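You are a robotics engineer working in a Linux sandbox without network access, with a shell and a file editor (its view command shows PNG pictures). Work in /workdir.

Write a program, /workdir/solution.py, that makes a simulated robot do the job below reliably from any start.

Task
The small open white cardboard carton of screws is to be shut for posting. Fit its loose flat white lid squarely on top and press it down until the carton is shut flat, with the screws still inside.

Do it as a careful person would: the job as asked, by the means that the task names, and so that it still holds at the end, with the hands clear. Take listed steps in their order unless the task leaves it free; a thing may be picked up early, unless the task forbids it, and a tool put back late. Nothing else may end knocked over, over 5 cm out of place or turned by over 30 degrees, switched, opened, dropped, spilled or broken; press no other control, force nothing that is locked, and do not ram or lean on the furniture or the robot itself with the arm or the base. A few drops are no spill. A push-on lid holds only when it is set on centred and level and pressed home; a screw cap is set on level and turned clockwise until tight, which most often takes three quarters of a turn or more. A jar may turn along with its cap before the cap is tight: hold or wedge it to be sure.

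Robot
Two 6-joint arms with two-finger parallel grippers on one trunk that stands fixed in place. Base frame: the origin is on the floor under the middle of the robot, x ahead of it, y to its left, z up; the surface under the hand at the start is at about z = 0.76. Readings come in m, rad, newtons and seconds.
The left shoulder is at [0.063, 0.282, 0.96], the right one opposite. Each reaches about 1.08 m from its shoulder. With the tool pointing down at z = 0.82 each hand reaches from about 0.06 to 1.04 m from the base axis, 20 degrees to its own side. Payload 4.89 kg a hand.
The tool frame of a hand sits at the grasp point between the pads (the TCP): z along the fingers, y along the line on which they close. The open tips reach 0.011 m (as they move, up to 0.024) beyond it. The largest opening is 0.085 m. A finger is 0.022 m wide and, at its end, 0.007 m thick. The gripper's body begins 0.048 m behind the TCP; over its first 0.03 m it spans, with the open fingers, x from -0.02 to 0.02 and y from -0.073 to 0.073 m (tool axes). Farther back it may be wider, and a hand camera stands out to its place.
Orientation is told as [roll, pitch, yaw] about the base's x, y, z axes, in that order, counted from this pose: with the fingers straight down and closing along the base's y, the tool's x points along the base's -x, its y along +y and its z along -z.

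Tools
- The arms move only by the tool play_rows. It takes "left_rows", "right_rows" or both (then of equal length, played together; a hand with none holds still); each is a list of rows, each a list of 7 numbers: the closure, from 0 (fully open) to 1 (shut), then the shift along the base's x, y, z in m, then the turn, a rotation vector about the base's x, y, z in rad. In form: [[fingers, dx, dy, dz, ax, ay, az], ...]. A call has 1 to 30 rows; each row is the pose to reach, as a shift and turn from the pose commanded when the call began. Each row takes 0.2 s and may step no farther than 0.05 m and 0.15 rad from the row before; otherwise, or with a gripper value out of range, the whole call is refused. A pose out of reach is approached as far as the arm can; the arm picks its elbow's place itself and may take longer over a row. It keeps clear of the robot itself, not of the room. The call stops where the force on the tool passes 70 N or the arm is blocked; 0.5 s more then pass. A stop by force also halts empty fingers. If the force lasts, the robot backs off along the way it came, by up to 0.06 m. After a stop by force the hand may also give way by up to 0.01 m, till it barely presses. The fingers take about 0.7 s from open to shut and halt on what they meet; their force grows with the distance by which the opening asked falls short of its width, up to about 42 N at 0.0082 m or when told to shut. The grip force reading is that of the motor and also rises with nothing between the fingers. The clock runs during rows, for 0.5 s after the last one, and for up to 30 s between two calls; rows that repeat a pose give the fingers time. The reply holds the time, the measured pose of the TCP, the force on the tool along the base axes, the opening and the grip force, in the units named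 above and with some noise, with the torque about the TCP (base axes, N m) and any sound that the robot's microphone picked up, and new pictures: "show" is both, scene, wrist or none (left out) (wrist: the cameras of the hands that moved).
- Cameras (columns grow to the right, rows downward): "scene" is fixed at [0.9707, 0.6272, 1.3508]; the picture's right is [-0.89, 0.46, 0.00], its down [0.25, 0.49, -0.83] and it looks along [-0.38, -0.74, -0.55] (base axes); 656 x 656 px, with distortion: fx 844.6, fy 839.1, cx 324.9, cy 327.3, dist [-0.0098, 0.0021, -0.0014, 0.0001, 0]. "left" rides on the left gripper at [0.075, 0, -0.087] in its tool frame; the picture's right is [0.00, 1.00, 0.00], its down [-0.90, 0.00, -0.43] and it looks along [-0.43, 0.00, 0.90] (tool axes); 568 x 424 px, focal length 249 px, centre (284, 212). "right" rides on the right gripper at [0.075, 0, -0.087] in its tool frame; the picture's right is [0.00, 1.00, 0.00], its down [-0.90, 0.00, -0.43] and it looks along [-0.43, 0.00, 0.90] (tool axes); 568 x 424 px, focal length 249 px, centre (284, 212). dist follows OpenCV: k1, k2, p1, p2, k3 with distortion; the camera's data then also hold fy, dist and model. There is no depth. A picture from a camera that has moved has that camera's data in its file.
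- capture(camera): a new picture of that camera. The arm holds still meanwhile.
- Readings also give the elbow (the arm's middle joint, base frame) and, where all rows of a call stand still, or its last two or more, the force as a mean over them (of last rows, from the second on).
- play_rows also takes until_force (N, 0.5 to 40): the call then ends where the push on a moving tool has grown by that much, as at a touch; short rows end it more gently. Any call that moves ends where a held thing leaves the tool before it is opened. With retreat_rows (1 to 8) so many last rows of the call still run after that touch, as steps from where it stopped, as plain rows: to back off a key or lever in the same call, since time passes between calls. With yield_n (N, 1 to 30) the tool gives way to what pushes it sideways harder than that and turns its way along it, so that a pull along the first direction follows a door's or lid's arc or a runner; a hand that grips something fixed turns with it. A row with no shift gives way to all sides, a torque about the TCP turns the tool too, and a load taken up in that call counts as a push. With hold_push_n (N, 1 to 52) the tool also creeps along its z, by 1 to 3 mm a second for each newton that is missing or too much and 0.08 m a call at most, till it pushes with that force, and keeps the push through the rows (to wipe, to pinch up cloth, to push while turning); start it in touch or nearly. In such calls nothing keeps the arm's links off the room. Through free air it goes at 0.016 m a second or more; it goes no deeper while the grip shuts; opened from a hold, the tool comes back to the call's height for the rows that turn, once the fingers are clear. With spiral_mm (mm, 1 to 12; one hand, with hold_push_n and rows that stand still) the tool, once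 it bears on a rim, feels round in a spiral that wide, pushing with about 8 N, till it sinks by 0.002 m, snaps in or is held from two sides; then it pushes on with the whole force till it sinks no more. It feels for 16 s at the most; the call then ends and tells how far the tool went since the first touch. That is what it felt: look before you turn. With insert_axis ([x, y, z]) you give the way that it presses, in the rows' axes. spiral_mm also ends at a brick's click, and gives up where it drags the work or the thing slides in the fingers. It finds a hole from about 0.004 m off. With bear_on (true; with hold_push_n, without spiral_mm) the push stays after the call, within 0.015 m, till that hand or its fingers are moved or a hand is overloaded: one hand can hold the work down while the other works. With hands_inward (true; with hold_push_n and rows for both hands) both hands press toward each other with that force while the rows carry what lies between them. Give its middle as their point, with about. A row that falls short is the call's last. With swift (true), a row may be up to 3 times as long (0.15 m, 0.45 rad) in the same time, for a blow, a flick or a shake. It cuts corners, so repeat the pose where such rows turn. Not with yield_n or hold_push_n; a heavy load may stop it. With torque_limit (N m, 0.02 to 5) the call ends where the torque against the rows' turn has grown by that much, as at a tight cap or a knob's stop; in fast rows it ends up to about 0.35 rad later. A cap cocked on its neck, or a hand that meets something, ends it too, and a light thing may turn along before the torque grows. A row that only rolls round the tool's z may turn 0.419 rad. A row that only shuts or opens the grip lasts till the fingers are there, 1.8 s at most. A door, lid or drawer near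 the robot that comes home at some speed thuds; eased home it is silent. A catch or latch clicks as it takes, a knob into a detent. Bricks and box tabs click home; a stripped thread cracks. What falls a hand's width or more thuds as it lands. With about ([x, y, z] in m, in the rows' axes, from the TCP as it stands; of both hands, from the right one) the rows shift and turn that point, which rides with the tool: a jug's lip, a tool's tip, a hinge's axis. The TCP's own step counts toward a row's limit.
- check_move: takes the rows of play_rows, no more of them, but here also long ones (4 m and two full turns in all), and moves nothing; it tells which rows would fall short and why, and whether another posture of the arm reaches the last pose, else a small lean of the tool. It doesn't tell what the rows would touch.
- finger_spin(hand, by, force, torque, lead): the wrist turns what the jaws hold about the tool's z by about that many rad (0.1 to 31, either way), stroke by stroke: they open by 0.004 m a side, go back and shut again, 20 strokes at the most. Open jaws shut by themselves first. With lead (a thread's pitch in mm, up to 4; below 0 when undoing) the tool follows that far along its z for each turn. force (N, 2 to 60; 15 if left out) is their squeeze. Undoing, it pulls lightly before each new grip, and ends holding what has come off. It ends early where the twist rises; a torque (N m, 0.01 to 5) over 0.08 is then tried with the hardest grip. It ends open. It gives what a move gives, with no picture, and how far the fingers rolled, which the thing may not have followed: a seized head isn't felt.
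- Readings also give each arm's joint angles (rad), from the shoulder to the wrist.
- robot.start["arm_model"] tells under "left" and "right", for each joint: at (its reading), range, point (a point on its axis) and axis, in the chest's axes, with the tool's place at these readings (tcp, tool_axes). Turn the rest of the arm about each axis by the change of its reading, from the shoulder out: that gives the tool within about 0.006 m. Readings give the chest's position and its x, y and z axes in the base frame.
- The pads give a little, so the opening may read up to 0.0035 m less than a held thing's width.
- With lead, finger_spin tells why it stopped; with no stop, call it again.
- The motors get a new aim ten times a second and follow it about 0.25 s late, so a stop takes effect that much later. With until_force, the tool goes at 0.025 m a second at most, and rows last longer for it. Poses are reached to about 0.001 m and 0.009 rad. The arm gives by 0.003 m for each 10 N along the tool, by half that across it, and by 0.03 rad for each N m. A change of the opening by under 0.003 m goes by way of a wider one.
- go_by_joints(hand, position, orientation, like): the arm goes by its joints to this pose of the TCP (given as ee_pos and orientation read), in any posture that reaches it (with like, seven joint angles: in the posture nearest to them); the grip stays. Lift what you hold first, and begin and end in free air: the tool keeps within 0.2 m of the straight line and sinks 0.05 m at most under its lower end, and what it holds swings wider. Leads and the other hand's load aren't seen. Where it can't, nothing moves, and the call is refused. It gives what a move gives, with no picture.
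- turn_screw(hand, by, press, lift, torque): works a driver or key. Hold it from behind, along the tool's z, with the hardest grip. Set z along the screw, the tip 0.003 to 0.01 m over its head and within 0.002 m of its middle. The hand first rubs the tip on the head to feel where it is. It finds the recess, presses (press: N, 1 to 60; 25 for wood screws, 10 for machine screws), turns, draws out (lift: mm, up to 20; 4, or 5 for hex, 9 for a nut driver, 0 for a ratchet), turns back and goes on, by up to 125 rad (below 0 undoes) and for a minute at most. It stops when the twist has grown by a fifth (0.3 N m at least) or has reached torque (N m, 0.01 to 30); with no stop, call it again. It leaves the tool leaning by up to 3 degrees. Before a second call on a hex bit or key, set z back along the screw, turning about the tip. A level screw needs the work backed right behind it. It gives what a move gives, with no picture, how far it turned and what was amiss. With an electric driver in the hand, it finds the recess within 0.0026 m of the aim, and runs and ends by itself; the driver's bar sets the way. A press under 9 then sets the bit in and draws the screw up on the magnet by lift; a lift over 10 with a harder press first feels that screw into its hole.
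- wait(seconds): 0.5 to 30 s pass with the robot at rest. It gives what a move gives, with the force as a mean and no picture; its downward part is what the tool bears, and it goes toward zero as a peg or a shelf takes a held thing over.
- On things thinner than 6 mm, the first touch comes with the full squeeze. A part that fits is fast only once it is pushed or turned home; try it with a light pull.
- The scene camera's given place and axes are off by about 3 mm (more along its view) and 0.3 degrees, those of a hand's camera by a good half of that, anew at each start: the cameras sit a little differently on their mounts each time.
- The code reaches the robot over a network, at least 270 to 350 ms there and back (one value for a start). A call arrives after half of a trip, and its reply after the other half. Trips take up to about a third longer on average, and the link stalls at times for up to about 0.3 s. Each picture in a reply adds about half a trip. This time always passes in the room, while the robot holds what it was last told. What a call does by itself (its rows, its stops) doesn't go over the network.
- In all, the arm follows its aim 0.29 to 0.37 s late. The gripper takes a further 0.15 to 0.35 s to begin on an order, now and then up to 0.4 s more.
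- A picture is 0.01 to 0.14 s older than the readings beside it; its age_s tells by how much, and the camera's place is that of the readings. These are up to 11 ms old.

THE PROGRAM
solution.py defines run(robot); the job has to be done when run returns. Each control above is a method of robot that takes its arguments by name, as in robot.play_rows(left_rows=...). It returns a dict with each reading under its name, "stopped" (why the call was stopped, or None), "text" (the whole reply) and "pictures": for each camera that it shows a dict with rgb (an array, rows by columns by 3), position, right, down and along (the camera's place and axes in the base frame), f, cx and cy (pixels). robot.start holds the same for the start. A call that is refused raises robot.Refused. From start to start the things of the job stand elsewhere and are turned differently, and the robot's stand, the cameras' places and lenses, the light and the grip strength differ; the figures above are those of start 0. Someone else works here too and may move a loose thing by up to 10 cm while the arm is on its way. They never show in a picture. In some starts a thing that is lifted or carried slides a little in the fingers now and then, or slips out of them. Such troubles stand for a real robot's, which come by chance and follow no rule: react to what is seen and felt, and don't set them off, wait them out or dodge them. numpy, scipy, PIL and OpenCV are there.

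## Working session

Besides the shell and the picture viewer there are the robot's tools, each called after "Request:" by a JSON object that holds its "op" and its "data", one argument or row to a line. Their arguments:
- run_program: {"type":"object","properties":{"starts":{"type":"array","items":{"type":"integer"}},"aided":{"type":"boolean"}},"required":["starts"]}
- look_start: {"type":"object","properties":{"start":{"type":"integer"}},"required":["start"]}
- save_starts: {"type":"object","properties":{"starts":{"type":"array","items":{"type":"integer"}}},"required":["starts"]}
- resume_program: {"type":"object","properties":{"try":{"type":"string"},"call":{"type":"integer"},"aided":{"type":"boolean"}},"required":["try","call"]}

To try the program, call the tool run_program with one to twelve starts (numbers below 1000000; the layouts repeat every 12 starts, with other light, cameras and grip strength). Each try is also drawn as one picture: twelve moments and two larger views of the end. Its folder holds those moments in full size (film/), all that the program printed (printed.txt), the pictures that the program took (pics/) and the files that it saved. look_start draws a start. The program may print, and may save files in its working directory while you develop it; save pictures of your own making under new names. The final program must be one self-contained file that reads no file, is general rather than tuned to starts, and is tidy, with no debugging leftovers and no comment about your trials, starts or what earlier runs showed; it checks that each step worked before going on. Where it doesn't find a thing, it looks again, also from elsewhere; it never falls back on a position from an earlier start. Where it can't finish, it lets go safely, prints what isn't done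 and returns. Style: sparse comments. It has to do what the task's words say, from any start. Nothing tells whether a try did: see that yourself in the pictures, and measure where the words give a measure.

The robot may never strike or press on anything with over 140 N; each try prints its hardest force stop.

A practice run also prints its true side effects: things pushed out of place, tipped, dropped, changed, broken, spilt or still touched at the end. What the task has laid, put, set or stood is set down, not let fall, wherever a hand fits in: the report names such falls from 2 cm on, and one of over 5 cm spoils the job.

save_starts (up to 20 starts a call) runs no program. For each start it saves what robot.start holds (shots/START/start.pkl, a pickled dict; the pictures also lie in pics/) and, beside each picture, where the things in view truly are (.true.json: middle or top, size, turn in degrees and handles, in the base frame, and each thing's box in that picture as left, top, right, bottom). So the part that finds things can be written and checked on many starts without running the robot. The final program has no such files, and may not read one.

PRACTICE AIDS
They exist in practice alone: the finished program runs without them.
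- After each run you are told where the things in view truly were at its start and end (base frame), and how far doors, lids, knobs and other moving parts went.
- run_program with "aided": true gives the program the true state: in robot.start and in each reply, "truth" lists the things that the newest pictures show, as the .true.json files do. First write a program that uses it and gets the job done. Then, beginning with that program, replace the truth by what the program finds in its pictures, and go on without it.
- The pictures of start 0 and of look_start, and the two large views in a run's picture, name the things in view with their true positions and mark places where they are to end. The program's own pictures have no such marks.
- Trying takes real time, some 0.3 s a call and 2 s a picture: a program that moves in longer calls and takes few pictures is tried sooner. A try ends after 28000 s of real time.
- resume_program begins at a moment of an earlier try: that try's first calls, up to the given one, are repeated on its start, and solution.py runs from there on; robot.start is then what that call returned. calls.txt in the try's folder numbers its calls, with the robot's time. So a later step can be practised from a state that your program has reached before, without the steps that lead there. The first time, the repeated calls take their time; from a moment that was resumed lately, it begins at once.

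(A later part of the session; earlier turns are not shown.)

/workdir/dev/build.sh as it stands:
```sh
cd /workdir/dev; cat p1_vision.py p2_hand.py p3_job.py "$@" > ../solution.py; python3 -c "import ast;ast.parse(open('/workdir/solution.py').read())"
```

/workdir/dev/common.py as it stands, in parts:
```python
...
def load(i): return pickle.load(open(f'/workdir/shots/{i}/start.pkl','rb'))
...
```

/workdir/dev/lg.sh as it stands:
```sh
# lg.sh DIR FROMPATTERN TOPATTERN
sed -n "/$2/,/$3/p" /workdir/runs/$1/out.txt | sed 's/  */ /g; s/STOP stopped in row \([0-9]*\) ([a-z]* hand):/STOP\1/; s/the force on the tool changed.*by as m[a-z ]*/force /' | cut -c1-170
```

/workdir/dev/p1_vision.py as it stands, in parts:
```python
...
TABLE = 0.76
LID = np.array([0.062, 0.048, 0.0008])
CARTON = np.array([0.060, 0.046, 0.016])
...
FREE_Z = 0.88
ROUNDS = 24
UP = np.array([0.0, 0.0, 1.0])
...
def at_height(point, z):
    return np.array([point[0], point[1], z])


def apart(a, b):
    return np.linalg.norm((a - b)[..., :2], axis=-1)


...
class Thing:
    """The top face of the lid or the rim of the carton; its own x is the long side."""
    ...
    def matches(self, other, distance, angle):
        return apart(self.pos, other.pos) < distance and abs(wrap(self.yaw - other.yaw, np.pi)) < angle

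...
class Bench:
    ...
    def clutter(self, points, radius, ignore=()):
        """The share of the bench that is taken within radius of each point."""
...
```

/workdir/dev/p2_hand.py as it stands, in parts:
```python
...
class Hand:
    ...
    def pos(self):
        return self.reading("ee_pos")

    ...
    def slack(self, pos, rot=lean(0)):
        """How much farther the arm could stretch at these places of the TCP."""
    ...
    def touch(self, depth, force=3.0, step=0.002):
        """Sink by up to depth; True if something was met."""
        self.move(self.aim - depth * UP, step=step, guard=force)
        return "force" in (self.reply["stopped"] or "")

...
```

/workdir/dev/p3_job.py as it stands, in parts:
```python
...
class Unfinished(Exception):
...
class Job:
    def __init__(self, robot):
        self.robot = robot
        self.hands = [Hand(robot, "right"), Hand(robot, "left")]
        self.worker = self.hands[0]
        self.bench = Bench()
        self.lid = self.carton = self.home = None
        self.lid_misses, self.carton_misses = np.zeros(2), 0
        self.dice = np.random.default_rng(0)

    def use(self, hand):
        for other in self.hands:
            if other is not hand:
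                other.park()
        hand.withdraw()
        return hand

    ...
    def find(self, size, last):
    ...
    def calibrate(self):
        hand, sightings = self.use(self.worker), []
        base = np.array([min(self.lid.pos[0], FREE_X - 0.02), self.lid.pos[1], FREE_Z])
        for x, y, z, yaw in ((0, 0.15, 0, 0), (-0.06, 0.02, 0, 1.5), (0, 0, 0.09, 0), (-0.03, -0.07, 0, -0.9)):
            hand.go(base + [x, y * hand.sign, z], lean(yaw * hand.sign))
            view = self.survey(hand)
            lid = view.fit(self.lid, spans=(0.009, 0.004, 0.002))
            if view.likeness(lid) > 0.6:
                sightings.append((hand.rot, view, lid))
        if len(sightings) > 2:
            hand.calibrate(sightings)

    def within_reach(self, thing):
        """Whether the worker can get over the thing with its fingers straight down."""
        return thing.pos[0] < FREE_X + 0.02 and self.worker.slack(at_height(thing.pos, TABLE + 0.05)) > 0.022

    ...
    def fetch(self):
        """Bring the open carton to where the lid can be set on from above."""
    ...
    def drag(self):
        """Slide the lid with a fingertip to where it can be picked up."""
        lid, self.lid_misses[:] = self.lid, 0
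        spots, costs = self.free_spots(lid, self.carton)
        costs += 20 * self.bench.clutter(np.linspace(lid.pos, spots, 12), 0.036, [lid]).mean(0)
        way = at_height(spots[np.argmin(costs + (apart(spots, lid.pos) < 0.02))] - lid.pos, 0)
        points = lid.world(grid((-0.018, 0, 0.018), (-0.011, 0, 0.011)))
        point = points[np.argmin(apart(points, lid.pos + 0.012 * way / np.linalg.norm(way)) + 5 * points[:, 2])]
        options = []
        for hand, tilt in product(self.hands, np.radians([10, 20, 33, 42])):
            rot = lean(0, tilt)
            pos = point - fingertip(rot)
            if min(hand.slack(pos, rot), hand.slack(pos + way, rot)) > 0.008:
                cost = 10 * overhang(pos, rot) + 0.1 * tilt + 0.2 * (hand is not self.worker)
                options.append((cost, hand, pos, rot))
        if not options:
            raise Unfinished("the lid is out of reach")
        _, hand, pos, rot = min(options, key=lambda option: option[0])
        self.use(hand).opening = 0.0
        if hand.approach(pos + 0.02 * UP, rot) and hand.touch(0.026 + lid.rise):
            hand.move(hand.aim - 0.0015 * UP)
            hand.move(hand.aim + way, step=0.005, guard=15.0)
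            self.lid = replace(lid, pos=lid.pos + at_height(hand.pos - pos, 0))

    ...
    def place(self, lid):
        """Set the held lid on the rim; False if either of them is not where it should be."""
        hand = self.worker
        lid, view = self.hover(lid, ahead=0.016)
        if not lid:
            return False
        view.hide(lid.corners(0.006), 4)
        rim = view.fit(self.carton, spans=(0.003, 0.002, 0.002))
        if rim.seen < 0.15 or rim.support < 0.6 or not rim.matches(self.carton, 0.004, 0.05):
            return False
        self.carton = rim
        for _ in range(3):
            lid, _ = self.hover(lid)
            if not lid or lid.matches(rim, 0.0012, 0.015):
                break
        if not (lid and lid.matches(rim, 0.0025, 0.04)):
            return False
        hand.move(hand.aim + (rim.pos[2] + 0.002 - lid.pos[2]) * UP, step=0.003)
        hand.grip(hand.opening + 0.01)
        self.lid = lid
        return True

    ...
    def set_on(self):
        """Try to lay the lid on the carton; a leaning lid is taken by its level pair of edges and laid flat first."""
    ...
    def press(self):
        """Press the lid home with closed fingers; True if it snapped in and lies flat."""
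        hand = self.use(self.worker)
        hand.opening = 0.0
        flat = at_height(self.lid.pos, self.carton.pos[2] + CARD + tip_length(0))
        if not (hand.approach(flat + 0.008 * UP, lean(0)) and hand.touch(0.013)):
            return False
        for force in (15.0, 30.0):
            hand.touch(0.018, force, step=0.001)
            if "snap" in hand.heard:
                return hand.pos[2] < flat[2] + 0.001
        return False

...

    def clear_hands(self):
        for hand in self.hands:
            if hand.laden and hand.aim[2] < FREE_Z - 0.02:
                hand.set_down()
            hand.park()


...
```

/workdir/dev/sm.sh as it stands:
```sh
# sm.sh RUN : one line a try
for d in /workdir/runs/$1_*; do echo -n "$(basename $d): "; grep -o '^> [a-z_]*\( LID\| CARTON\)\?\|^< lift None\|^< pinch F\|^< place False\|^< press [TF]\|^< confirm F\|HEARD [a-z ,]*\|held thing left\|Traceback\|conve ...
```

Request:
{"op": "run_program", "data": {
  "starts": [2,3],
  "aided": true
}}

```text
start 2: the program ran to its end; ended at 1630 s after 857 calls; force stops 0; side effects: screw carton was pushed out of place; picture: runs/016_start2/film.png
truly, at the start (base frame, m): small screw carton middle [0.7, 0.095, 0.768], turned -10.0 degrees; memory module middle [0.554, -0.191, 0.786], turned -96.0 degrees; memory module middle [0.544, -0.19, 0.782], turned -96.0 degrees; laptop middle [0.583, -0.184, 0.78], turned -96.0 degrees; dust brush middle [0.724, 0.208, 0.765], turned 90.0 degrees; laptop lid middle [0.584, -0.184, 0.764], turned to -0.0 degrees (shut 0.0, open 130.0); drive caddy middle [0.667, -0.094, 0.785], turned -96.0 degrees; blue power board middle [0.78, 0.27, 0.779], turned -90.0 degrees; laptop fan wheel middle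 [0.549, -0.055, 0.785], turned to 0.0 degrees (shut 0.0, open 360.0); board holder middle [0.78, 0.27, 0.77], turned -90.0 degrees; battery lock slider middle [0.509, -0.031, 0.791], slid to 0.0 (shut 0.0, open 0.003); mouse main button middle [0.742, -0.299, 0.779], slid to -0.0 (shut 0.0, open 0.001); iron cord middle [0.82, 0.395, 0.771]; mouse wheel middle [0.754, -0.303, 0.776], turned to 0.0 degrees (shut 0.0, open 360.0); mouse menu button middle [0.767, -0.304, 0.779], slid to -0.0 (shut 0.0, open 0.001); cross screwdriver middle [0.883, 0.26, 0.768], turned 82.0 degrees
truly, at the end (base frame, m): small screw carton middle [0.78, -0.04, 0.768], turned -9.0 degrees; laptop battery middle [0.525, -0.6, 0.768], turned -82.0 degrees; first network plug middle [0.667, -0.52, 0.765], turned -90.0 degrees; memory module middle [0.551, -0.191, 0.786], turned -95.0 degrees; solder reel middle [0.65, 0.613, 0.793], turned -90.0 degrees; memory module middle [0.541, -0.19, 0.782], turned -95.0 degrees; laptop middle [0.581, -0.184, 0.78], turned -95.0 degrees; second network plug middle [0.667, -0.56, 0.765], turned -90.0 degrees; blue memory bundle middle [0.756, -0.439, 0.785], turned -114.0 degrees; laptop lid middle [0.582, -0.184, 0.764], turned to -0.0 degrees (shut 0.0, open 130.0); mouse main button middle [0.742, -0.299, 0.779], slid to -0.0 (shut 0.0, open 0.001); computer mouse middle [0.749, -0.328, 0.774], turned -102.0 degrees; green memory bundle middle [0.77, -0.415, 0.77], turned -126.0 degrees; mouse wheel middle [0.754, -0.303, 0.776], turned to 0.0 degrees (shut 0.0, open 360.0); clear memory tray middle [0.772, -0.417, 0.768], turned -126.0 degrees; mouse menu button middle [0.767, -0.304, 0.779], slid to -0.0 (shut 0.0, open 0.001)
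truly, parts that move: laptop lid turns from 0 (shut) to 130 (open) degrees: -0 at the start, -0 to -0 on the way, -0 at the end; laptop fan wheel turns from 0 (shut) to 360 (open) degrees: 0 at the start, 0 to 0 on the way, 0 at the end; battery lock slider slides from 0 (shut) to 3 (open) mm: 0 at the start, 0 to 0 on the way, 0 at the end; mouse main button slides from 0 (shut) to 1 (open) mm: -0 at the start, -0 to -0 on the way, -0 at the end; mouse wheel turns from 0 (shut) to 360 (open) degrees: 0 at the start, 0 to 0 on the way, 0 at the end; mouse menu button slides from 0 (shut) to 1 (open) mm: -0 at the start, -0 to -0 on the way, -0 at the end; monitor panel turns from 0 (shut) to 15 (open) degrees: -0 at the start, -0 to -0 on the way, -0 at the end; caddy screw turns from 0 (shut) to 720 (open) degrees: 0 at the start, 0 to 0 on the way, 0 at the end
The carton is not shut: the lid could not be set on and pressed home

start 3: the program ran to its end; ended at 282 s after 146 calls; force stops 0; side effects: screw carton was pushed out of place; picture: runs/016_start3/film.png
truly, at the start (base frame, m): small screw carton middle [0.782, 0.068, 0.768], turned -172.0 degrees; dust brush middle [0.724, 0.208, 0.765], turned 90.0 degrees; mouse main button middle [0.742, -0.299, 0.779], slid to -0.0 (shut 0.0, open 0.001); mouse wheel middle [0.754, -0.303, 0.776], turned to 0.0 degrees (shut 0.0, open 360.0); mouse menu button middle [0.767, -0.304, 0.779], slid to -0.0 (shut 0.0, open 0.001); blue power board middle [0.78, 0.27, 0.779], turned -90.0 degrees; computer mouse middle [0.749, -0.328, 0.774], turned -102.0 degrees; board holder middle [0.78, 0.27, 0.77], turned -90.0 degrees; laptop middle [0.583, -0.184, 0.78], turned -96.0 degrees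; blue memory bundle middle [0.756, -0.439, 0.785], turned -114.0 degrees; memory module middle [0.554, -0.191, 0.786], turned -96.0 degrees; green memory bundle middle [0.77, -0.415, 0.77], turned -126.0 degrees; memory module middle [0.544, -0.19, 0.782], turned -96.0 degrees; clear memory tray middle [0.772, -0.417, 0.768], turned -126.0 degrees; laptop lid middle [0.584, -0.184, 0.764], turned to -0.0 degrees (shut 0.0, open 130.0); cable test key middle [0.812, -0.444, 0.785], slid to -0.0 (shut 0.0, open 0.002)
truly, at the end (base frame, m): small screw carton middle [0.773, 0.01, 0.768], turned -148.0 degrees; laptop battery middle [0.525, -0.6, 0.768], turned -82.0 degrees; first network plug middle [0.667, -0.52, 0.765], turned -90.0 degrees; memory module middle [0.554, -0.191, 0.786], turned -96.0 degrees; memory module middle [0.544, -0.19, 0.782], turned -96.0 degrees; laptop middle [0.583, -0.184, 0.78], turned -96.0 degrees; second network plug middle [0.667, -0.56, 0.765], turned -90.0 degrees; blue memory bundle middle [0.756, -0.439, 0.785], turned -114.0 degrees; laptop lid middle [0.584, -0.184, 0.764], turned to -0.0 degrees (shut 0.0, open 130.0); mouse main button middle [0.742, -0.299, 0.779], slid to -0.0 (shut 0.0, open 0.001); computer mouse middle [0.749, -0.328, 0.774], turned -102.0 degrees; green memory bundle middle [0.77, -0.415, 0.77], turned -126.0 degrees; mouse wheel middle [0.754, -0.303, 0.776], turned to 0.0 degrees (shut 0.0, open 360.0); clear memory tray middle [0.772, -0.417, 0.768], turned -126.0 degrees; mouse menu button middle [0.767, -0.304, 0.779], slid to -0.0 (shut 0.0, open 0.001); rechargeable cell middle [0.766, 0.514, 0.767], turned -82.0 degrees
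truly, parts that move: mouse main button slides from 0 (shut) to 1 (open) mm: -0 at the start, -0 to -0 on the way, -0 at the end; mouse wheel turns from 0 (shut) to 360 (open) degrees: 0 at the start, 0 to 0 on the way, 0 at the end; mouse menu button slides from 0 (shut) to 1 (open) mm: -0 at the start, -0 to -0 on the way, -0 at the end; laptop lid turns from 0 (shut) to 130 (open) degrees: -0 at the start, -0 to -0 on the way, -0 at the end; cable test key slides from 0 (shut) to 2 (open) mm: -0 at the start, -0 to -0 on the way, -0 at the end; monitor panel turns from 0 (shut) to 15 (open) degrees: -0 at the start, -0 to -0 on the way, -0 at the end; caddy screw turns from 0 (shut) to 720 (open) degrees: 0 at the start, 0 to 0 on the way, 0 at the end; caddy screw turns from 0 (shut) to 720 (open) degrees: 0 at the start, 0 to 0 on the way, 0 at the end
The carton is not shut: the open carton was not found
```

```bash
cd /workdir/dev; bash sm.sh 016; for d in 016_start3 016_start2; do grep -n '^< find <\|^> scen\|^> pinch\|^< pinch\|^< lift\|^> lay\|^> drag\|^> fetch\|^< place' ../runs/$d/out.txt | cut -c1-100 | head -50; done
```

```text
016_start2: l l c pinch lift scenario l ? pinch lift lay_aside l c pinch lift scenario l ? c pinch pinch F l ? c pinch pinch F l ? c pinch pinch F l ? c pinch lift lay_aside l c pinch lift scenario l ? c pinch pinch F l c pinch pinch F l c pinch lift scenario l c pinch pinch F l c pinch pinch F l c pinch pinch F l c pinch pinch F l c drag l c pinch lift scenario l ? pinch lift lay_aside l c pinch lift scenario l ? pinch lift lay_aside l c pinch lift place held thing left place False lay_aside l pinch lift place HEARD snap l press press F pinch lift place place False lay_aside l press press F pinch lift place place False lay_aside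 l press press F pinch lift place place False lay_aside l press press F pinch lift place place False lay_aside l press press F pinch lift place place False lay_aside l press press F pinch lift place place False lay_aside l press press F pinch lift place place False lay_aside l press press F pinch lift place place False lay_aside l press press F pinch lift place place False lay_aside l press press F pinch lift place place False lay_aside l press press F pinch lift place place False lay_aside l press press F pinch lift place place False lay_aside l press press F pinch lift place place False lay_aside l press press F pinch lift place place False lay_aside l press press F pinch lift place place False lay_aside l press press F pinch lift place place False lay_aside l press press F pinch lift place place False lay_aside l press press F pinch lift place place False lay_aside 
016_start3: l l c pinch lift scenario l ? pinch lift lay_aside l c pinch lift scenario l ? drag l ? c 
7:< find <L 0.7907,-0.0801 r0.0 y90.0 t0.0 s1.00 v1.00>
26:< find <L 0.7897,-0.0806 r0.0 y90.2 t0.0 s1.00 v1.00>
32:< find <C 0.7815,0.0675 r0.0 y8.3 t0.0 s1.00 v1.00>
33:> pinch 0
41:< pinch True
46:< lift <L 0.7890,-0.0813 r24.8 y90.2 t0.1 s1.00 v0.70>
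47:> scenario rel 0 -0.04 0
65:< find <L 0.7877,0.0273 r8.3 y8.1 t22.0 s1.00 v1.00>
66:> pinch 1
74:< pinch True
79:< lift <L 0.7876,0.0279 r33.8 y8.5 t20.8 s0.90 v0.61>
80:> lay_aside
91:< find <L 0.8073,-0.0370 r0.0 y8.6 t0.0 s1.00 v1.00>
96:< find <C 0.7811,0.0676 r0.0 y8.2 t0.0 s1.00 v1.00>
97:> pinch 0
106:< pinch True
111:< lift <L 0.8067,-0.0364 r23.9 y8.4 t0.6 s1.00 v0.66>
112:> scenario rel 0.042 0 10
130:< find <L 0.8235,0.0744 r12.3 y18.3 t19.5 s1.00 v1.00>
131:> drag
151:< find <L 0.8191,0.0130 r12.7 y70.7 t18.8 s0.97 v1.00>
7:< find <L 0.7900,-0.0779 r0.0 y90.0 t0.0 s1.00 v1.00>
26:< find <L 0.7897,-0.0799 r0.0 y90.1 t0.0 s1.00 v1.00>
32:< find <C 0.6992,0.0948 r0.0 y170.1 t0.0 s1.00 v1.00>
33:> pinch 0
42:< pinch True
47:< lift <L 0.7891,-0.0797 r25.3 y90.0 t0.2 s1.00 v0.67>
48:> scenario rel 0.03 -0.03 35
67:< find <L 0.6740,0.1313 r15.2 y26.2 t28.4 s0.94 v1.00>
68:> pinch 1
76:< pinch True
81:< lift <L 0.6745,0.1324 r37.0 y26.8 t29.3 s0.93 v0.62>
82:> lay_aside
93:< find <L 0.6071,0.0657 r0.0 y26.1 t0.0 s1.00 v1.00>
98:< find <C 0.6992,0.0948 r0.0 y170.3 t0.0 s1.00 v1.00>
99:> pinch 0
107:< pinch True
112:< lift <L 0.6054,0.0650 r24.7 y26.1 t0.5 s1.00 v0.69>
113:> scenario abs 0.735 0.005 70
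131:< find <L 0.7408,0.0139 r7.3 y60.0 t12.2 s1.00 v1.00>
136:< find <C 0.6992,0.0947 r0.0 y170.3 t0.0 s1.00 v1.00>
137:> pinch 1
144:< pinch False
154:< find <L 0.7406,0.0139 r6.9 y60.1 t12.0 s1.00 v1.00>
159:< find <C 0.6992,0.0948 r0.0 y170.3 t0.0 s1.00 v1.00>
160:> pinch 1
167:< pinch False
177:< find <L 0.7409,0.0141 r6.4 y60.2 t11.9 s1.00 v1.00>
182:< find <C 0.6991,0.0947 r0.0 y170.4 t0.0 s1.00 v1.00>
183:> pinch 1
192:< pinch False
202:< find <L 0.7409,0.0138 r6.6 y60.1 t11.8 s1.00 v1.00>
207:< find <C 0.6994,0.0948 r0.0 y170.3 t0.0 s1.00 v1.00>
208:> pinch 0
219:< pinch True
224:< lift <L 0.7401,0.0139 r31.9 y60.0 t12.4 s1.00 v0.64>
225:> lay_aside
236:< find <L 0.8175,-0.0337 r0.0 y59.9 t0.0 s1.00 v1.00>
241:< find <C 0.6991,0.0948 r0.0 y170.3 t0.0 s1.00 v1.00>
242:> pinch 0
251:< pinch True
256:< lift <L 0.8167,-0.0334 r26.1 y59.8 t0.2 s1.00 v0.66>
257:> scenario abs 0.726 0.01 0
277:< find <L 0.7258,0.0189 r7.8 y175.1 t0.6 s0.94 v1.00>
282:< find <C 0.6993,0.0948 r0.0 y170.3 t0.0 s1.00 v1.00>
283:> pinch 0
292:< pinch False
298:< find <L 0.7261,0.0189 r7.8 y175.2 t0.2 s0.94 v1.00>
303:< find <C 0.6992,0.0947 r0.0 y170.2 t0.0 s1.00 v1.00>
304:> pinch 0
310:< pinch False
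```

```bash
cd /workdir/dev; n=$(grep -n 'HEARD snap' ../runs/016_start2/out.txt | head -1 | cut -d: -f1); sed -n "$((n-62)),$((n+50))p" ../runs/016_start2/out.txt | sed 's/  */ /g; s/STOP stopped in row \([0-9]*\) ([a-z]* hand):/STOP\1/; s/the force on the tool changed.*by as m[a-z ]*/force /' | cut -c1-150
```

```text
 362 t664 r [0.5993 0.0739 0.8006] [-0.1 -0.1 -1.4] w 0.056 g 0.0 F (-1.3 0.0 0.1) 
 363 t666 r [0.5982 0.073 0.8006] [ 0. -0.1 -1.4] w 0.056 g 0.1 F (0.5 -0.3 0.3) 
 364 t667 r [0.5992 0.0725 0.8008] [-0.1 -0.1 -1.4] w 0.056 g 0.1 F (0.5 0.1 0.4) 
 365 t670 r [0.5994 0.0729 0.7797] [ 0. -0.1 -1.4] w 0.056 g 0.1 F (0.0 1.1 -0.3) STOP13 force 
 366 t672 r [0.5994 0.0734 0.7793] [-0.2 -0.1 -1.4] w 0.0571 g 2.4 F (-1.4 0.0 11.6) 
 367 t675 r [0.6001 0.0731 0.7812] [ 0. -0.2 -1.4] w 0.0479 g 7.0 F (-1.3 -2.9 16.2) 
< pinch True
> lift
 368 t677 r [0.5988 0.0724 0.8063] [ 0. -0.1 -1.4] w 0.0475 g 4.6 F (-0.3 0.2 0.5) 
 369 look right C[0.7, 0.095, 0.768]y-9.0 L[0.599, 0.073, 0.786]y-1.0
 = held <L 0.5978,0.0726 r25.1 y-1.4 t0.5 s1.00 v0.66>
< lift <L 0.5978,0.0726 r25.1 y-1.4 t0.5 s1.00 v0.66>
> place <L 0.5978,0.0726 r25.1 y-1.4 t0.5 s1.00 v0.66>
 370 t684 r [0.7151 0.0921 0.8055] [ 0. 0.1 -9. ] w 0.0475 g 4.6 F (-0.8 -1.0 0.8) 
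 = convey True
 371 t685 r [0.715 0.0922 0.8056] [ 0. 0. -9.] w 0.0475 g 4.3 F (-0.8 0.1 0.7) 
 372 t686 r [0.7165 0.0931 0.8066] [ 0. 0. -9.] w 0.0475 g 4.3 F (0.1 -0.2 0.2) 
 373 t687 r [0.7165 0.0931 0.8066] [ 0. 0. -9.] w 0.0475 g 4.4 F (0.2 0.0 -0.4) 
 374 t689 r [0.7162 0.0921 0.8067] [ 0. 0. -9.] w 0.0475 g 4.4 F (-0.5 0.1 -0.4) 
 375 look right C[0.7, 0.095, 0.768]y-9.0 L[0.716, 0.092, 0.786]y-9.0
 = held <L 0.7151,0.0922 r25.5 y-9.0 t0.6 s1.00 v0.66>
 = fit <C 0.6994,0.0951 r0.0 y170.9 t0.0 s1.00 v0.34>
 376 t690 r [0.7163 0.092 0.8067] [ 0. 0. -9.] w 0.0456 g 0.1 F (0.4 1.6 0.7) STOP1 the held thing left the tool; the comma 
 377 look right C[0.7, 0.095, 0.768]y-9.0 L[0.716, 0.091, 0.777]y-9.0
 = held None
< place False
> lay_aside
 378 t692 r [0.7162 0.0921 0.8068] [ 0. 0. -9.] w 0.0607 g 0.2 F (0.7 0.2 -0.8) 
< lay_aside None
> find LID <L 0.7162,0.0921 r0.0 y-1.3 t0.0 s1.00 v1.00>
 379 t695 r [0.7147 0.0909 0.8802] [ 0. 0. -9.] w 0.0607 g 0.0 F (-0.6 0.5 0.8) 
 380 t696 r [0.7148 0.0911 0.8801] [ 0. 0. -0.2] w 0.0852 g 0.0 F (0.8 -0.4 -0.3) 
 381 look right C[0.7, 0.095, 0.768]y-9.0 L[0.716, 0.091, 0.777]y-9.0
 = search (<L 0.7153,0.0910 r16.0 y171.0 t0.0 s1.00 v1.00>)
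< find <L 0.7153,0.0910 r16.0 y171.0 t0.0 s1.00 v1.00>
> pinch 0
 382 t698 r [0.7149 0.0913 0.8789] [ 0. 0. -8.9] w 0.0563 g 0.1 F (0.2 -0.4 0.0) 
 383 t702 r [0.7142 0.0913 0.8168] [ 0. 0. -8.9] w 0.0563 g 0.0 F (0.7 -0.1 -0.4) 
 384 look right C[0.7, 0.095, 0.768]y-9.0 L[0.716, 0.091, 0.777]y-9.0
 385 t704 r [0.7142 0.0912 0.8169] [ 0. 0. -8.9] w 0.0563 g 0.1 F (-0.3 -0.2 -0.1) 
 386 t705 r [0.7148 0.0924 0.8172] [ 0. 0. -8.9] w 0.0563 g 0.0 F (0.1 -0.7 -0.3) 
 387 t706 r [0.7162 0.0909 0.8167] [ 0. 0. -8.9] w 0.0563 g 0.0 F (-0.1 -0.6 -0.7) 
 388 t708 r [0.7152 0.092 0.8167] [ 0. 0. -8.9] w 0.0563 g 0.0 F (0.5 0.6 0.1) 
 389 t710 r [0.7164 0.0918 0.7935] [ 0. 0. -8.9] w 0.0563 g 0.1 F (0.4 -0.3 0.6) 
 390 t714 r [0.7162 0.0912 0.7937] [ 0. 0. -8.9] w 0.0476 g 2.6 F (-0.8 -0.4 0.0) 
< pinch True
> lift
 391 t716 r [0.7152 0.0924 0.8028] [ 0. 0. -8.9] w 0.0476 g 2.2 F (-0.3 0.3 0.2) 
 392 look right C[0.7, 0.094, 0.768]y-9.0 L[0.714, 0.093, 0.786]y-9.0
 = held <L 0.7137,0.0928 r25.1 y171.2 t0.1 s1.00 v0.66>
< lift <L 0.7137,0.0928 r25.1 y171.2 t0.1 s1.00 v0.66>
> place <L 0.7137,0.0928 r25.1 y171.2 t0.1 s1.00 v0.66>
 393 t717 r [0.7167 0.0924 0.8027] [ 0. 0. -9.4] w 0.0476 g 2.6 F (0.2 0.4 -0.5) 
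 = convey True
 394 t718 r [0.7167 0.0924 0.8027] [ 0. 0. -9.4] w 0.0476 g 2.2 F (0.5 0.1 0.2) 
 395 look right C[0.7, 0.094, 0.768]y-9.0 L[0.716, 0.093, 0.787]y-9.0
 = held <L 0.7152,0.0926 r25.0 y170.7 t0.1 s1.00 v0.66>
 = fit <C 0.6991,0.0944 r0.0 y171.0 t0.0 s1.00 v0.34>
 396 t720 r [0.7011 0.0938 0.8029] [ 0. 0. -9.4] w 0.0476 g 2.4 F (-0.8 0.2 0.6) 
 397 look right C[0.7, 0.094, 0.768]y-9.0 L[0.7, 0.094, 0.787]y-9.0
 = held <L 0.6997,0.0942 r25.2 y170.6 t0.1 s1.00 v0.67>
 398 t723 r [0.7013 0.094 0.7946] [ 0.1 0. -9.4] w 0.0476 g 1.6 F (0.0 -0.2 -0.1) 
 399 t724 r [0.7005 0.0942 0.7946] [ 0.1 0. -8.9] w 0.0561 g 0.1 F (-0.6 0.2 0.1) HEARD snap
< place True
> find LID <L 0.6997,0.0942 r25.2 y170.6 t0.1 s1.00 v0.67>
 400 t726 r [0.6991 0.0956 0.8811] [ 0.1 0. -8.9] w 0.0561 g 0.1 F (-0.2 -0.2 0.6) 
 401 t728 r [0.6992 0.0945 0.8799] [0.1 0. 0. ] w 0.085 g 0.1 F (-0.2 0.5 -0.7) 
 402 look right C[0.7, 0.094, 0.768]y-9.0 L[0.699, 0.094, 0.778]y-9.0
 = search (<L 0.6993,0.0942 r16.0 y171.1 t0.0 s1.00 v1.00>)
< find <L 0.6993,0.0942 r16.0 y171.1 t0.0 s1.00 v1.00>
> press
 403 t731 r [0.6989 0.0944 0.8802] [0. 0. 0.] w 0.0 g 20.7 F (-0.4 1.0 -0.1) 
 404 t734 r [0.7005 0.0938 0.8107] [0. 0. 0.] w 0.0 g 20.8 F (0.2 -0.6 0.4) 
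 405 t737 r [0.6995 0.094 0.8034] [0. 0. 0.] w 0.0 g 18.1 F (0.8 -0.1 0.7) STOP7 force 
 406 t740 r [0.6999 0.0944 0.8033] [ 0.2 -0.3 0. ] w 0.0 g 18.1 F (0.8 -0.4 2.3) STOP10 force 
< press False
> pinch 0
 407 t742 r [0.6968 0.0938 0.8793] [ 0.1 -0.3 0. ] w 0.0 g 21.6 F (-0.1 0.1 -0.7) 
 408 t743 r [0.6972 0.0942 0.8802] [-0.2 0.5 -8.7] w 0.0564 g 0.1 F (0.0 -0.4 -0.1) 
 409 t747 r [0.6985 0.0947 0.8162] [-0.2 0.5 -8.7] w 0.0564 g 0.0 F (0.3 0.8 -0.5) 
 410 look right C[0.699, 0.095, 0.768]y-9.0 L[0.698, 0.095, 0.778]y-9.0
 411 t748 r [0.6975 0.095 0.8163] [-0.2 0.5 -8.7] w 0.0564 g 0.0 F (-0.7 0.5 -0.5) 
 412 t750 r [0.6977 0.0948 0.8162] [-0.2 0. -8.7] w 0.0564 g 0.2 F (0.3 -0.1 -0.1) 
 413 t751 r [0.6984 0.095 0.8161] [-0.2 0. -8.7] w 0.0564 g 0.0 F (-0.6 0.4 -0.1) 
 414 t754 r [0.6995 0.0933 0.7952] [-0.2 0. -8.7] w 0.0564 g 0.0 F (-0.2 -0.1 -1.0) 
 415 t758 r [0.6993 0.0932 0.7952] [ 0.2 0. -8.7] w 0.0475 g 2.1 F (0.3 0.7 -0.1) 
< pinch True
> lift
 416 t760 r [0.6994 0.0932 0.8042] [ 0.2 0. -8.7] w 0.0475 g 2.2 F (-0.6 0.4 0.1) 
 417 look right C[0.699, 0.094, 0.777]y-9.0 L[0.698, 0.094, 0.787]y-9.0
 = held <L 0.6979,0.0936 r25.0 y171.3 t0.2 s1.00 v0.66>
< lift <L 0.6979,0.0936 r25.0 y171.3 t0.2 s1.00 v0.66>
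> place <L 0.6979,0.0936 r25.0 y171.3 t0.2 s1.00 v0.66>
 418 t762 r [0.7155 0.0912 0.8048] [-0.3 0.1 -9.2] w 0.0475 g 2.1 F (0.4 0.4 0.8) 
 = convey True
 419 t763 r [0.7154 0.0912 0.8048] [-0.3 0.1 -9.2] w 0.0475 g 1.9 F (0.2 0.4 0.3) 
 420 t764 r [0.7163 0.091 0.8039] [ 0.2 0.1 -8.7] w 0.0475 g 2.0 F (0.1 -0.6 -0.2) 
 421 look right C[0.715, 0.091, 0.777]y-9.0 L[0.715, 0.091, 0.787]y-9.0
 = held <L 0.7151,0.0913 r24.7 y171.5 t0.3 s1.00 v0.64>
 = fit <C 0.6991,0.0944 r0.0 y171.0 t0.0 s0.00 v0.34>
< place False
> lay_aside
 422 t771 r [0.6088 0.1308 0.8031] [ 0.2 0.1 -8.7] w 0.0475 g 2.3 F (-0.4 -0.5 -1.1) 
 = convey True
 423 t773 r [0.6098 0.1298 0.7948] [ 0.2 0.1 -8.7] w 0.0475 g 2.4 F (-0.3 0.0 0.5) STOP7 force 
 424 t774 r [0.6086 0.13 0.7945] [ 0.2 0.1 -8.7] w 0.0601 g 0.1 F (0.4 0.5 -0.4) 
< lay_aside None
> find LID <L 0.6086,0.1300 r16.0 y171.2 t0.0 s1.00 v1.00>
 425 t777 r [0.6098 0.129 0.8801] [ 0.2 0.1 -8.7] w 0.0601 g 0.0 F (-0.5 0.8 0.1) 
 426 t778 r [0.6084 0.1301 0.88 ] [-0.2 0.1 -0.1] w 0.0854 g 0.1 F (-0.6 0.0 0.7) 
 427 look right C[0.608, 0.13, 0.768]y-9.0 L[0.608, 0.13, 0.778]y-9.0
 = search (<L 0.6077,0.1302 r16.0 y171.3 t0.0 s1.00 v1.00>)
< find <L 0.6077,0.1302 r16.0 y171.3 t0.0 s1.00 v1.00>
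```

```bash
cd /workdir/runs; for d in 012_start4 012_start5 012_start6 012_start8 012_start11 014_start3; do echo $d; n=$(grep -n 'HEARD snap' $d/out.txt | head -1 | cut -d: -f1); sed -n "$((n-14)),$((n+20))p" $d/out.txt | grep 'look\|STOP\|snap\|held <' | sed 's/  */ /g; s/STOP stopped in row \([0-9]*\) ([a-z]* hand):/STOP\1/; s/the force on the tool changed.*by as m[a-z ]*/force /' | cut -c1-150; done; echo; grep -A5 '^> press' 016_start2/out.txt | grep STOP | sed 's/  */ /g; s/STOP stopped in row \([0-9]*\) ([a-z]* hand):.*/STOP\1/' | head -12
```

```text
012_start4
 = held <L 0.6703,0.0912 r24.8 y21.6 t0.3 s1.00 v0.67>
 112 look right C[0.67, 0.091, 0.768]y21.0 L[0.671, 0.091, 0.778]y-158.0
 115 t240 r [0.6709 0.091 0.8032] [-0.2 0. 0.3] w 0.0 g 30.1 F (0.8 -0.2 2.1) STOP6 force 
 116 t243 r [0.6721 0.0919 0.8019] [-0.2 0. 0.3] w 0.0 g 29.9 F (1.0 0.5 2.0) STOP13 force HEARD snap
012_start5
 = held <L 0.7622,0.1290 r24.8 y90.4 t0.2 s1.00 v0.69>
 74 look right C[0.762, 0.129, 0.768]y90.0 L[0.762, 0.129, 0.778]y-90.0
 77 t164 r [0.7632 0.1293 0.8033] [ 0.1 0. -0.1] w 0.0 g 21.9 F (0.4 -0.5 1.3) STOP6 force 
 78 t168 r [0.7629 0.1294 0.802 ] [ 0.3 -0.4 -0.1] w 0.0 g 21.5 F (-0.5 0.3 3.3) STOP14 force HEARD snap
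 87 t198 l [0.8595 0.1968 0.7853] [ 0.1 0.1 10.8] w 0.0616 g 12.0 F (-0.6 0.1 0.5) STOP12 force 
 92 look right C[0.865, 0.198, 0.768]y101.0 L[0.865, 0.198, 0.777]y-79.0
012_start6
 = held <L 0.8020,0.0801 r25.4 y97.1 t0.4 s1.00 v0.67>
 59 look right C[0.802, 0.079, 0.768]y97.0 L[0.802, 0.08, 0.778]y-83.0
 62 t120 r [0.8023 0.0807 0.8033] [-0.1 0.1 -0.5] w 0.0 g 15.8 F (0.2 -0.8 2.0) STOP7 force 
 63 t124 r [0.8024 0.0806 0.8021] [ 0.1 -0.2 -0.5] w 0.0 g 15.9 F (0.1 -0.5 2.2) STOP14 force HEARD snap
 72 t152 l [0.8653 0.1115 0.7843] [-0.1 0. 7.2] w 0.0612 g 5.9 F (0.3 -0.4 1.0) STOP12 force 
 77 look right C[0.871, 0.112, 0.768]y97.0 L[0.871, 0.112, 0.777]y-83.0
012_start8
 = held <L 0.8296,0.0294 r24.9 y40.4 t0.5 s1.00 v0.67>
 53 look right C[0.829, 0.03, 0.768]y-140.0 L[0.829, 0.03, 0.778]y-140.0
 56 t109 r [0.8308 0.0293 0.8034] [-0.2 0.1 0. ] w 0.0 g 12.0 F (0.8 -0.1 1.3) STOP6 force 
 57 t112 r [0.831 0.0295 0.8018] [ 0. -0.2 0. ] w 0.0 g 12.2 F (0.4 -0.2 3.4) STOP13 force HEARD snap
 66 t140 l [0.8578 0.0317 0.7881] [-0.1 0. 40.2] w 0.0476 g 10.5 F (0.4 -0.1 0.2) STOP12 force 
 71 look right C[0.868, 0.04, 0.768]y-140.0 L[0.868, 0.04, 0.777]y-140.0
012_start11
 = held <L 0.8001,0.0195 r24.8 y90.0 t0.6 s1.00 v0.67>
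 55 look right C[0.8, 0.02, 0.768]y90.0 L[0.8, 0.019, 0.778]y-90.0
 58 t123 r [0.8012 0.0194 0.8032] [-0.1 0. 0. ] w 0.0 g 27.2 F (-0.5 0.4 2.3) STOP6 force 
 59 t127 r [0.8013 0.0197 0.8021] [ 0. -0.3 0. ] w 0.0 g 27.0 F (0.6 -0.9 2.3) STOP14 force HEARD snap
 67 t157 r [0.9762 0.0206 0.787 ] [ 0. -47.4 27.2] w 0.0616 g 14.3 F (0.5 -0.5 1.6) STOP12 force 
 71 look right C[0.987, 0.026, 0.768]y117.0 L[0.987, 0.026, 0.777]y-63.0
014_start3
 = held <L 0.7912,-0.1459 r25.0 y39.3 t0.2 s1.00 v0.66>
 392 t765 r [ 0.7923 -0.1455 0.8008] [ 0.2 0.2 39.5] w 0.0454 g 0.2 F (-0.1 0.0 1.2) STOP4 the held thing left the tool; the comma 
 396 look right C[0.792, -0.145, 0.768]y-141.0 L[0.792, -0.145, 0.778]y-141.0
 399 t778 r [ 0.7916 -0.1448 0.8034] [0.1 0.1 0. ] w 0.0 g 13.3 F (-0.2 0.3 1.7) STOP6 force 
 400 t782 r [ 0.7926 -0.1446 0.802 ] [0.1 0.1 0. ] w 0.0 g 12.7 F (0.4 -0.7 3.7) STOP11 force HEARD snap
 408 t808 r [0.7552 0.0092 0.7962] [ 0. -0.2 39.5] w 0.0475 g 9.2 F (0.1 0.2 1.5) STOP10 force 
 412 look right C[0.765, 0.018, 0.772]y-140.0t7 L[0.766, 0.018, 0.782]y-140.0t7

 405 t737 r [0.6995 0.094 0.8034] [0. 0. 0.] w 0.0 g 18.1 F (0.8 -0.1 0.7) STOP7
 406 t740 r [0.6999 0.0944 0.8033] [ 0.2 -0.3 0. ] w 0.0 g 18.1 F (0.8 -0.4 2.3) STOP10
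 430 t787 r [0.6076 0.1308 0.8035] [-0.2 0.1 -0.2] w 0.0002 g 18.3 F (-0.8 -0.2 -0.1) STOP6
 431 t790 r [0.6081 0.1312 0.8034] [-0.2 0.1 -0.2] w 0.0002 g 18.4 F (0.5 -0.3 2.2) STOP10
 456 t837 r [0.5809 0.2194 0.8035] [0. 0.2 0.1] w 0.0 g 17.6 F (-0.7 0.3 0.6) STOP6
 457 t841 r [0.5801 0.2196 0.8033] [ 0.2 -0.2 0.1] w 0.0 g 18.3 F (0.9 1.3 2.9) STOP12
 482 t888 r [0.551 0.1396 0.8034] [0.3 0.1 0. ] w 0.0001 g 17.9 F (-0.4 -0.6 0.1) STOP6
 483 t891 r [0.5502 0.1391 0.8034] [ 0.4 -0.2 -0.1] w 0.0001 g 17.7 F (1.3 -0.4 1.5) STOP10
 508 t943 r [0.6501 0.1105 0.8034] [ 0.1 0.1 -0.1] w 0.0003 g 18.0 F (0.4 -0.7 1.4) STOP6
 509 t946 r [0.6511 0.1106 0.8033] [ 0.3 0.1 -0.1] w 0.0003 g 18.3 F (0.1 0.1 2.4) STOP10
 533 t991 r [0.7478 0.0903 0.8033] [0.4 0. 0. ] w 0.0 g 18.8 F (0.4 -0.4 0.5) STOP6
 534 t995 r [0.7479 0.0902 0.8031] [0.4 0. 0. ] w 0.0 g 17.9 F (0.0 -0.8 2.4) STOP13
```

```bash
cd /workdir/runs; python3 - <<'E'
import pickle,glob
for f in ['016_start2/look381.pkl','016_start2/look402.pkl','016_start2/look427.pkl',sorted(glob.glob('012_start6/look*'))[-2],sorted(glob.glob('012_start6/look*'))[-1]]:
    d=pickle.load(open(f,'rb')); print(f,[t for t in d['truth'] if 'carton' in t['name']])
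E
grep -l snap 00*/printed.txt 00*/out.txt 01*/out.txt 2>/dev/null
```

```text
016_start2/look381.pkl [{'name': 'small screw carton', 'centre': [0.7, 0.095, 0.768], 'size': [0.06, 0.046, 0.016], 'yaw': -9.0, 'tilt': 0, 'foot_top_z': [0.76, 0.776]}, {'name': 'screw carton lid', 'centre': [0.716, 0.091, 0.777], 'size': [0.062, 0.048, 0.002], 'yaw': -9.0, 'tilt': 0, 'foot_top_z': [0.776, 0.778]}]
016_start2/look402.pkl [{'name': 'small screw carton', 'centre': [0.7, 0.094, 0.768], 'size': [0.06, 0.046, 0.016], 'yaw': -9.0, 'tilt': 0, 'foot_top_z': [0.76, 0.776]}, {'name': 'screw carton lid', 'centre': [0.699, 0.094, 0.778], 'size': [0.062, 0.048, 0.002], 'yaw': -9.0, 'tilt': 0, 'foot_top_z': [0.777, 0.78]}]
016_start2/look427.pkl [{'name': 'small screw carton', 'centre': [0.608, 0.13, 0.768], 'size': [0.06, 0.046, 0.016], 'yaw': -9.0, 'tilt': 0, 'foot_top_z': [0.76, 0.776]}, {'name': 'screw carton lid', 'centre': [0.608, 0.13, 0.778], 'size': [0.062, 0.048, 0.002], 'yaw': -9.0, 'tilt': 0, 'foot_top_z': [0.777, 0.78]}]
012_start6/look077.pkl [{'name': 'small screw carton', 'centre': [0.871, 0.112, 0.768], 'size': [0.06, 0.046, 0.016], 'yaw': 97.0, 'tilt': 0, 'foot_top_z': [0.76, 0.776]}, {'name': 'screw carton lid', 'centre': [0.871, 0.112, 0.777], 'size': [0.062, 0.048, 0.002], 'yaw': -83.0, 'tilt': 0, 'foot_top_z': [0.776, 0.778]}]
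012_start6/look079.pkl [{'name': 'small screw carton', 'centre': [0.871, 0.112, 0.768], 'size': [0.06, 0.046, 0.016], 'yaw': 97.0, 'tilt': 0, 'foot_top_z': [0.76, 0.776]}, {'name': 'screw carton lid', 'centre': [0.871, 0.112, 0.777], 'size': [0.062, 0.048, 0.002], 'yaw': -83.0, 'tilt': 0, 'foot_top_z': [0.776, 0.778]}]
005_start3/out.txt
006_start3/out.txt
009_start0/out.txt
009_start2/out.txt
009_start5/out.txt
009_start7/out.txt
012_start11/out.txt
012_start4/out.txt
012_start5/out.txt
012_start6/out.txt
012_start8/out.txt
014_start3/out.txt
016_start2/out.txt
```

```bash
cd /workdir/runs; grep -B3 '^< pinch False' 016_start2/out.txt | grep -v '^--' | sed 's/  */ /g; s/STOP stopped in row \([0-9]*\) ([a-z]* hand):/STOP\1/; s/the force on the tool changed.*by as m[a-z ]*/force /' | cut -c1-130; sed -n '143,175p' 016_start3/out.txt | sed 's/  */ /g' | grep -v ' t[0-9]* [rl] ' | cut -c1-170
```

```text
 80 t162 r [0.7482 0.0078 0.803 ] [ 0.1 -0.1 -30.4] w 0.0698 g 0.0 F (2.7 0.0 0.0) 
 81 t164 r [0.7485 0.0088 0.804 ] [ 0.1 -0.1 -30.9] w 0.0703 g 0.1 F (-0.4 -1.0 0.1) 
 82 t166 r [0.7494 0.0085 0.7974] [ 0.2 -0.2 -30.8] w 0.0701 g 0.1 F (3.1 -0.2 -1.3) STOP6 force 
< pinch False
 93 t183 r [0.7478 0.0095 0.8044] [ -0.5 0.1 -30.6] w 0.0704 g 0.1 F (-0.1 -0.7 -0.2) 
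 94 t184 r [0.7487 0.0092 0.8044] [ -0.1 0.3 -31.1] w 0.0704 g 0.0 F (-0.4 -0.3 0.0) 
 95 t186 r [0.7494 0.0094 0.7998] [ -0.1 0.3 -31.1] w 0.0702 g 0.0 F (1.5 0.1 -0.1) STOP5 force 
< pinch False
 108 t206 r [0.7497 0.0087 0.8031] [ -0.3 -0.2 -30.7] w 0.0705 g 0.0 F (0.0 0.0 -0.2) 
 109 t207 r [0.7485 0.0088 0.8029] [ 0.2 0. -30.7] w 0.0705 g 0.1 F (0.4 0.4 0.3) 
 110 t210 r [0.7503 0.0085 0.7902] [ 0.2 0. -30.7] w 0.0699 g 0.0 F (1.9 -0.1 -0.8) STOP9 force 
< pinch False
 167 t314 r [0.7268 0.0199 0.8088] [ 0. 0. -4.8] w 0.0565 g 0.1 F (-0.3 0.0 0.3) 
 168 t315 r [0.7253 0.0189 0.8086] [ 0. 0. -5.3] w 0.0565 g 0.0 F (-0.8 -0.3 0.2) 
 169 t317 r [0.7255 0.0192 0.8043] [ 0. 0. -5.2] w 0.0565 g 0.0 F (0.4 -0.2 0.5) STOP4 force 
< pinch False
 177 look right C[0.7, 0.095, 0.768]y-10.0 L[0.726, 0.019, 0.769]y-5.0
 178 t331 r [0.7253 0.0191 0.8086] [ 0.1 -0.1 -4.7] w 0.0563 g 0.0 F (0.6 -0.5 0.1) 
 179 t332 r [0.7251 0.018 0.8054] [ 0.1 -0.1 -4.6] w 0.0558 g 0.1 F (0.4 0.4 1.1) STOP4 force 
< pinch False
 214 t392 r [0.6897 0.0409 0.8022] [-0.1 0. -9.9] w 0.0558 g 0.0 F (0.4 -0.4 0.0) 
 215 t393 r [0.69 0.0431 0.8003] [-0.1 0. -9.9] w 0.0558 g 0.0 F (0.0 0.5 0.0) 
 216 t395 r [0.6903 0.0435 0.7957] [ 0. 0. -9.9] w 0.0558 g 0.2 F (-0.2 0.2 1.0) STOP5 force 
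< pinch False
 226 t410 r [0.6911 0.0441 0.8001] [ 0. -0.1 -9.8] w 0.0559 g 0.0 F (-0.3 0.1 0.0) 
 227 t412 r [0.6902 0.0433 0.8003] [ 0. -0.1 -9.8] w 0.0559 g 0.2 F (-0.4 -0.7 0.7) 
 228 t413 r [0.6904 0.0435 0.7957] [ 0.1 -0.1 -9.8] w 0.0559 g 0.5 F (-0.1 1.6 0.7) STOP5 force 
< pinch False
 236 look right C[0.7, 0.095, 0.768]y-10.0 L[0.691, 0.043, 0.761]y-10.0
 237 t429 r [0.6902 0.0424 0.7972] [-0.2 0. 79.5] w 0.0699 g 0.1 F (-0.5 0.1 -0.8) 
 238 t432 r [0.6913 0.0423 0.7839] [-0.3 0. 79.5] w 0.0703 g 0.1 F (-0.7 -0.4 1.5) STOP10 force 
< pinch False
 249 t450 r [0.6896 0.0435 0.8011] [ 0. 0.2 -9.7] w 0.0561 g 0.1 F (0.6 0.4 0.9) 
 250 t452 r [0.6896 0.0434 0.8011] [ 0. 0.2 -9.7] w 0.0561 g 0.2 F (-0.7 0.5 0.0) 
 251 t454 r [0.6891 0.0433 0.7956] [ 0.1 0.2 -9.7] w 0.0561 g 0.1 F (-0.6 -0.1 1.2) STOP6 force 
< pinch False
 = search (<L 0.8191,0.0133 r12.6 y70.8 t18.7 s1.00 v1.00> <L 0.8191,0.0133 r12.7 y70.8 t18.7 s1.00 v1.00> <L 0.8191,0.0133 r12.6 y70.8 t18.7 s1.00 v1.00>)
 84 look right C[0.773, 0.01, 0.768]y-148.0 L[0.819, 0.013, 0.774]y-109.0t19
 = search (<L 0.8191,0.0130 r12.7 y70.7 t18.8 s0.97 v1.00> <L 0.8191,0.0130 r12.7 y70.7 t18.8 s0.97 v1.00> <L 0.8191,0.0130 r12.7 y70.7 t18.8 s0.95 v1.00>)
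> confirm <L 0.8191,0.0130 r12.7 y70.7 t18.8 s0.97 v1.00>
 86 look right C[0.773, 0.01, 0.768]y-148.0 L[0.819, 0.013, 0.774]y-109.0t19
< confirm True
< find <L 0.8191,0.0130 r12.7 y70.7 t18.8 s0.97 v1.00>
> find CARTON <C 0.7811,0.0676 r0.0 y8.2 t0.0 s1.00 v1.00>
 88 look right C[0.773, 0.01, 0.768]y-148.0 L[0.819, 0.013, 0.774]y-109.0t19
 = search (<C 0.7727,0.0101 r-0.8 y31.9 t0.6 s0.78 v1.00> <C 0.7727,0.0101 r-0.8 y31.9 t0.6 s0.78 v1.00> <C 0.7724,0.0104 r0.0 y32.0 t0.0 s0.77 v1.00>)
 90 look right C[0.773, 0.01, 0.768]y-148.0 L[0.819, 0.013, 0.774]y-109.0t19
 = search (<C 0.7725,0.0100 r0.0 y32.1 t0.0 s0.75 v1.00> <C 0.7725,0.0100 r-0.1 y32.0 t1.0 s0.73 v1.00> <C 0.7725,0.0100 r-0.1 y32.0 t1.1 s0.72 v1.00>)
 92 look right C[0.773, 0.01, 0.768]y-148.0 L[0.819, 0.013, 0.774]y-109.0t19
 = search (<C 0.7725,0.0100 r0.0 y32.1 t0.0 s0.80 v1.00> <C 0.7726,0.0099 r-0.2 y32.0 t0.8 s0.78 v1.00> <C 0.7725,0.0099 r-0.1 y32.0 t0.9 s0.78 v1.00>)
 94 look scene C[0.773, 0.01, 0.768]y-148.0
 = search (<C 0.7795,0.0111 r0.0 y32.0 t0.0 s0.78 v1.00>)
 96 look right C[0.773, 0.01, 0.768]y-148.0 L[0.819, 0.013, 0.774]y-109.0t19
 = search (<C 0.7725,0.0100 r0.0 y32.1 t0.0 s0.77 v1.00> <C 0.7726,0.0099 r-0.4 y31.9 t0.5 s0.77 v1.00> <C 0.7726,0.0099 r-0.4 y31.9 t0.5 s0.77 v1.00>)
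 98 look right C[0.773, 0.01, 0.768]y-148.0 L[0.819, 0.013, 0.774]y-109.0t19
 = search (<C 0.9553,0.1171 r0.0 y174.2 t0.0 s0.89 v0.83>)
 100 look right C[0.773, 0.01, 0.768]y-148.0 L[0.819, 0.013, 0.774]y-109.0t19
 = search (<C 0.9285,0.1146 r13.0 y84.7 t5.8 s0.77 v1.00> <C 0.9537,0.1240 r0.0 y174.0 t0.0 s0.75 v1.00> <C 0.9897,0.1203 r0.0 y174.2 t0.0 s0.75 v1.00>)
 102 look right C[0.773, 0.01, 0.768]y-148.0 L[0.819, 0.013, 0.774]y-109.0t19
```

```bash
cd /workdir/dev; python3 - <<'E'
s=open('p3_job.py').read()
s=s.replace("(rim.pos[2] + 0.002 - lid.pos[2])","(rim.pos[2] + 0.0032 - lid.pos[2])")
a=s.index('        for force in (15.0, 30.0):'); b=s.index('    def clear_hands(self')
s=s[:a]+'''        first = hand.pos[2]
        for force in (15.0, 30.0):
            hand.touch(0.018, force, step=0.001)
            if hand.pos[2] < min(first - 0.0009, flat[2] + 0.0006):
                return True
        return "snap" in hand.heard and hand.pos[2] < flat[2] + 0.002

    def advance(self):
        """Look at how things lie and take the next step; True once the carton is shut."""
        lid = self.lid = self.find(LID, self.lid)
        if not (self.worker.calibrated and self.within_reach(lid)):
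            self.worker = max(self.hands, key=lambda hand: hand.slack(lid.pos))
            if not self.worker.calibrated and self.calibrations < 4:
                self.calibrate()
                return False
        covered = self.carton and lid.rise > 0.004 and (apart(lid.pos, self.carton.pos) < 0.065 or lid.tilt > 0.15)
        if covered:
            self.home = self.home or self.carton
        if lid.perched:
            if not self.carton or apart(lid.pos, self.carton.pos) > 0.04:
                self.carton = Thing(CARTON, at_height(lid.pos, TABLE + CARTON[2]), lid.rot)
            if lid.matches(self.carton, 0.005, 0.1) and self.within_reach(lid) and self.press():
                return True
        elif not covered:
            carton = self.carton = self.find(CARTON, self.carton)
            if carton.tilt > 0.07 or carton.rise > 0.006 or not self.within_reach(carton):
                self.fetch()
                return False
        if self.lid_misses.sum() > 7 or not self.within_reach(lid):
            self.drag()
        else:
            self.set_on()
        return False

    def shut(self):
        if not any(self.advance() for _ in range(ROUNDS)):
            raise Unfinished("the lid could not be set on and pressed home")

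'''+s[b:]
s=s.replace("self.lid_misses, self.carton_misses = np.zeros(2), 0","self.lid_misses = np.zeros(2)\n        self.carton_misses = self.calibrations = 0")
s=s.replace('''        hand, sightings = self.use(self.worker), []
''','''        hand, sightings = self.use(self.worker), []
        self.calibrations += 1
''')
s=s.replace('''        costs += 20 * self.bench.clutter(np.linspace(lid.pos, spots, 12), 0.036, [lid]).mean(0)
''','''        clutter = self.bench.clutter(np.linspace(lid.pos, spots, 12), 0.036, [lid]).mean(0)
        costs += 300 * clutter * apart(spots, lid.pos)
''')
open('p3_job.py','w').write(s)
s=open('p1_vision.py').read()
s=s.replace("ROUNDS = 24","ROUNDS = 30")
open('p1_vision.py','w').write(s)
E
bash build.sh dbg.py
```

```text
(no output)
```

```bash
cd /workdir/dev; python3 - <<'E'
s=open('p3_job.py').read()
a=s.index('        first = hand.pos[2]\n'); b=s.index('    def advance(self')
s=s[:a]+'''        proud = hand.pos[2] - flat[2]
        for force in (15.0, 30.0):
            hand.touch(0.018, force, step=0.001)
            left = hand.pos[2] - flat[2]
            snapped = "snap" in hand.heard or left + 0.0009 < proud < 0.002
            if snapped and left < 0.001:
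                break
        return snapped and left < 0.002

'''+s[b:]
open('p3_job.py','w').write(s)
E
bash build.sh dbg.py
```

```text
(no output)
```

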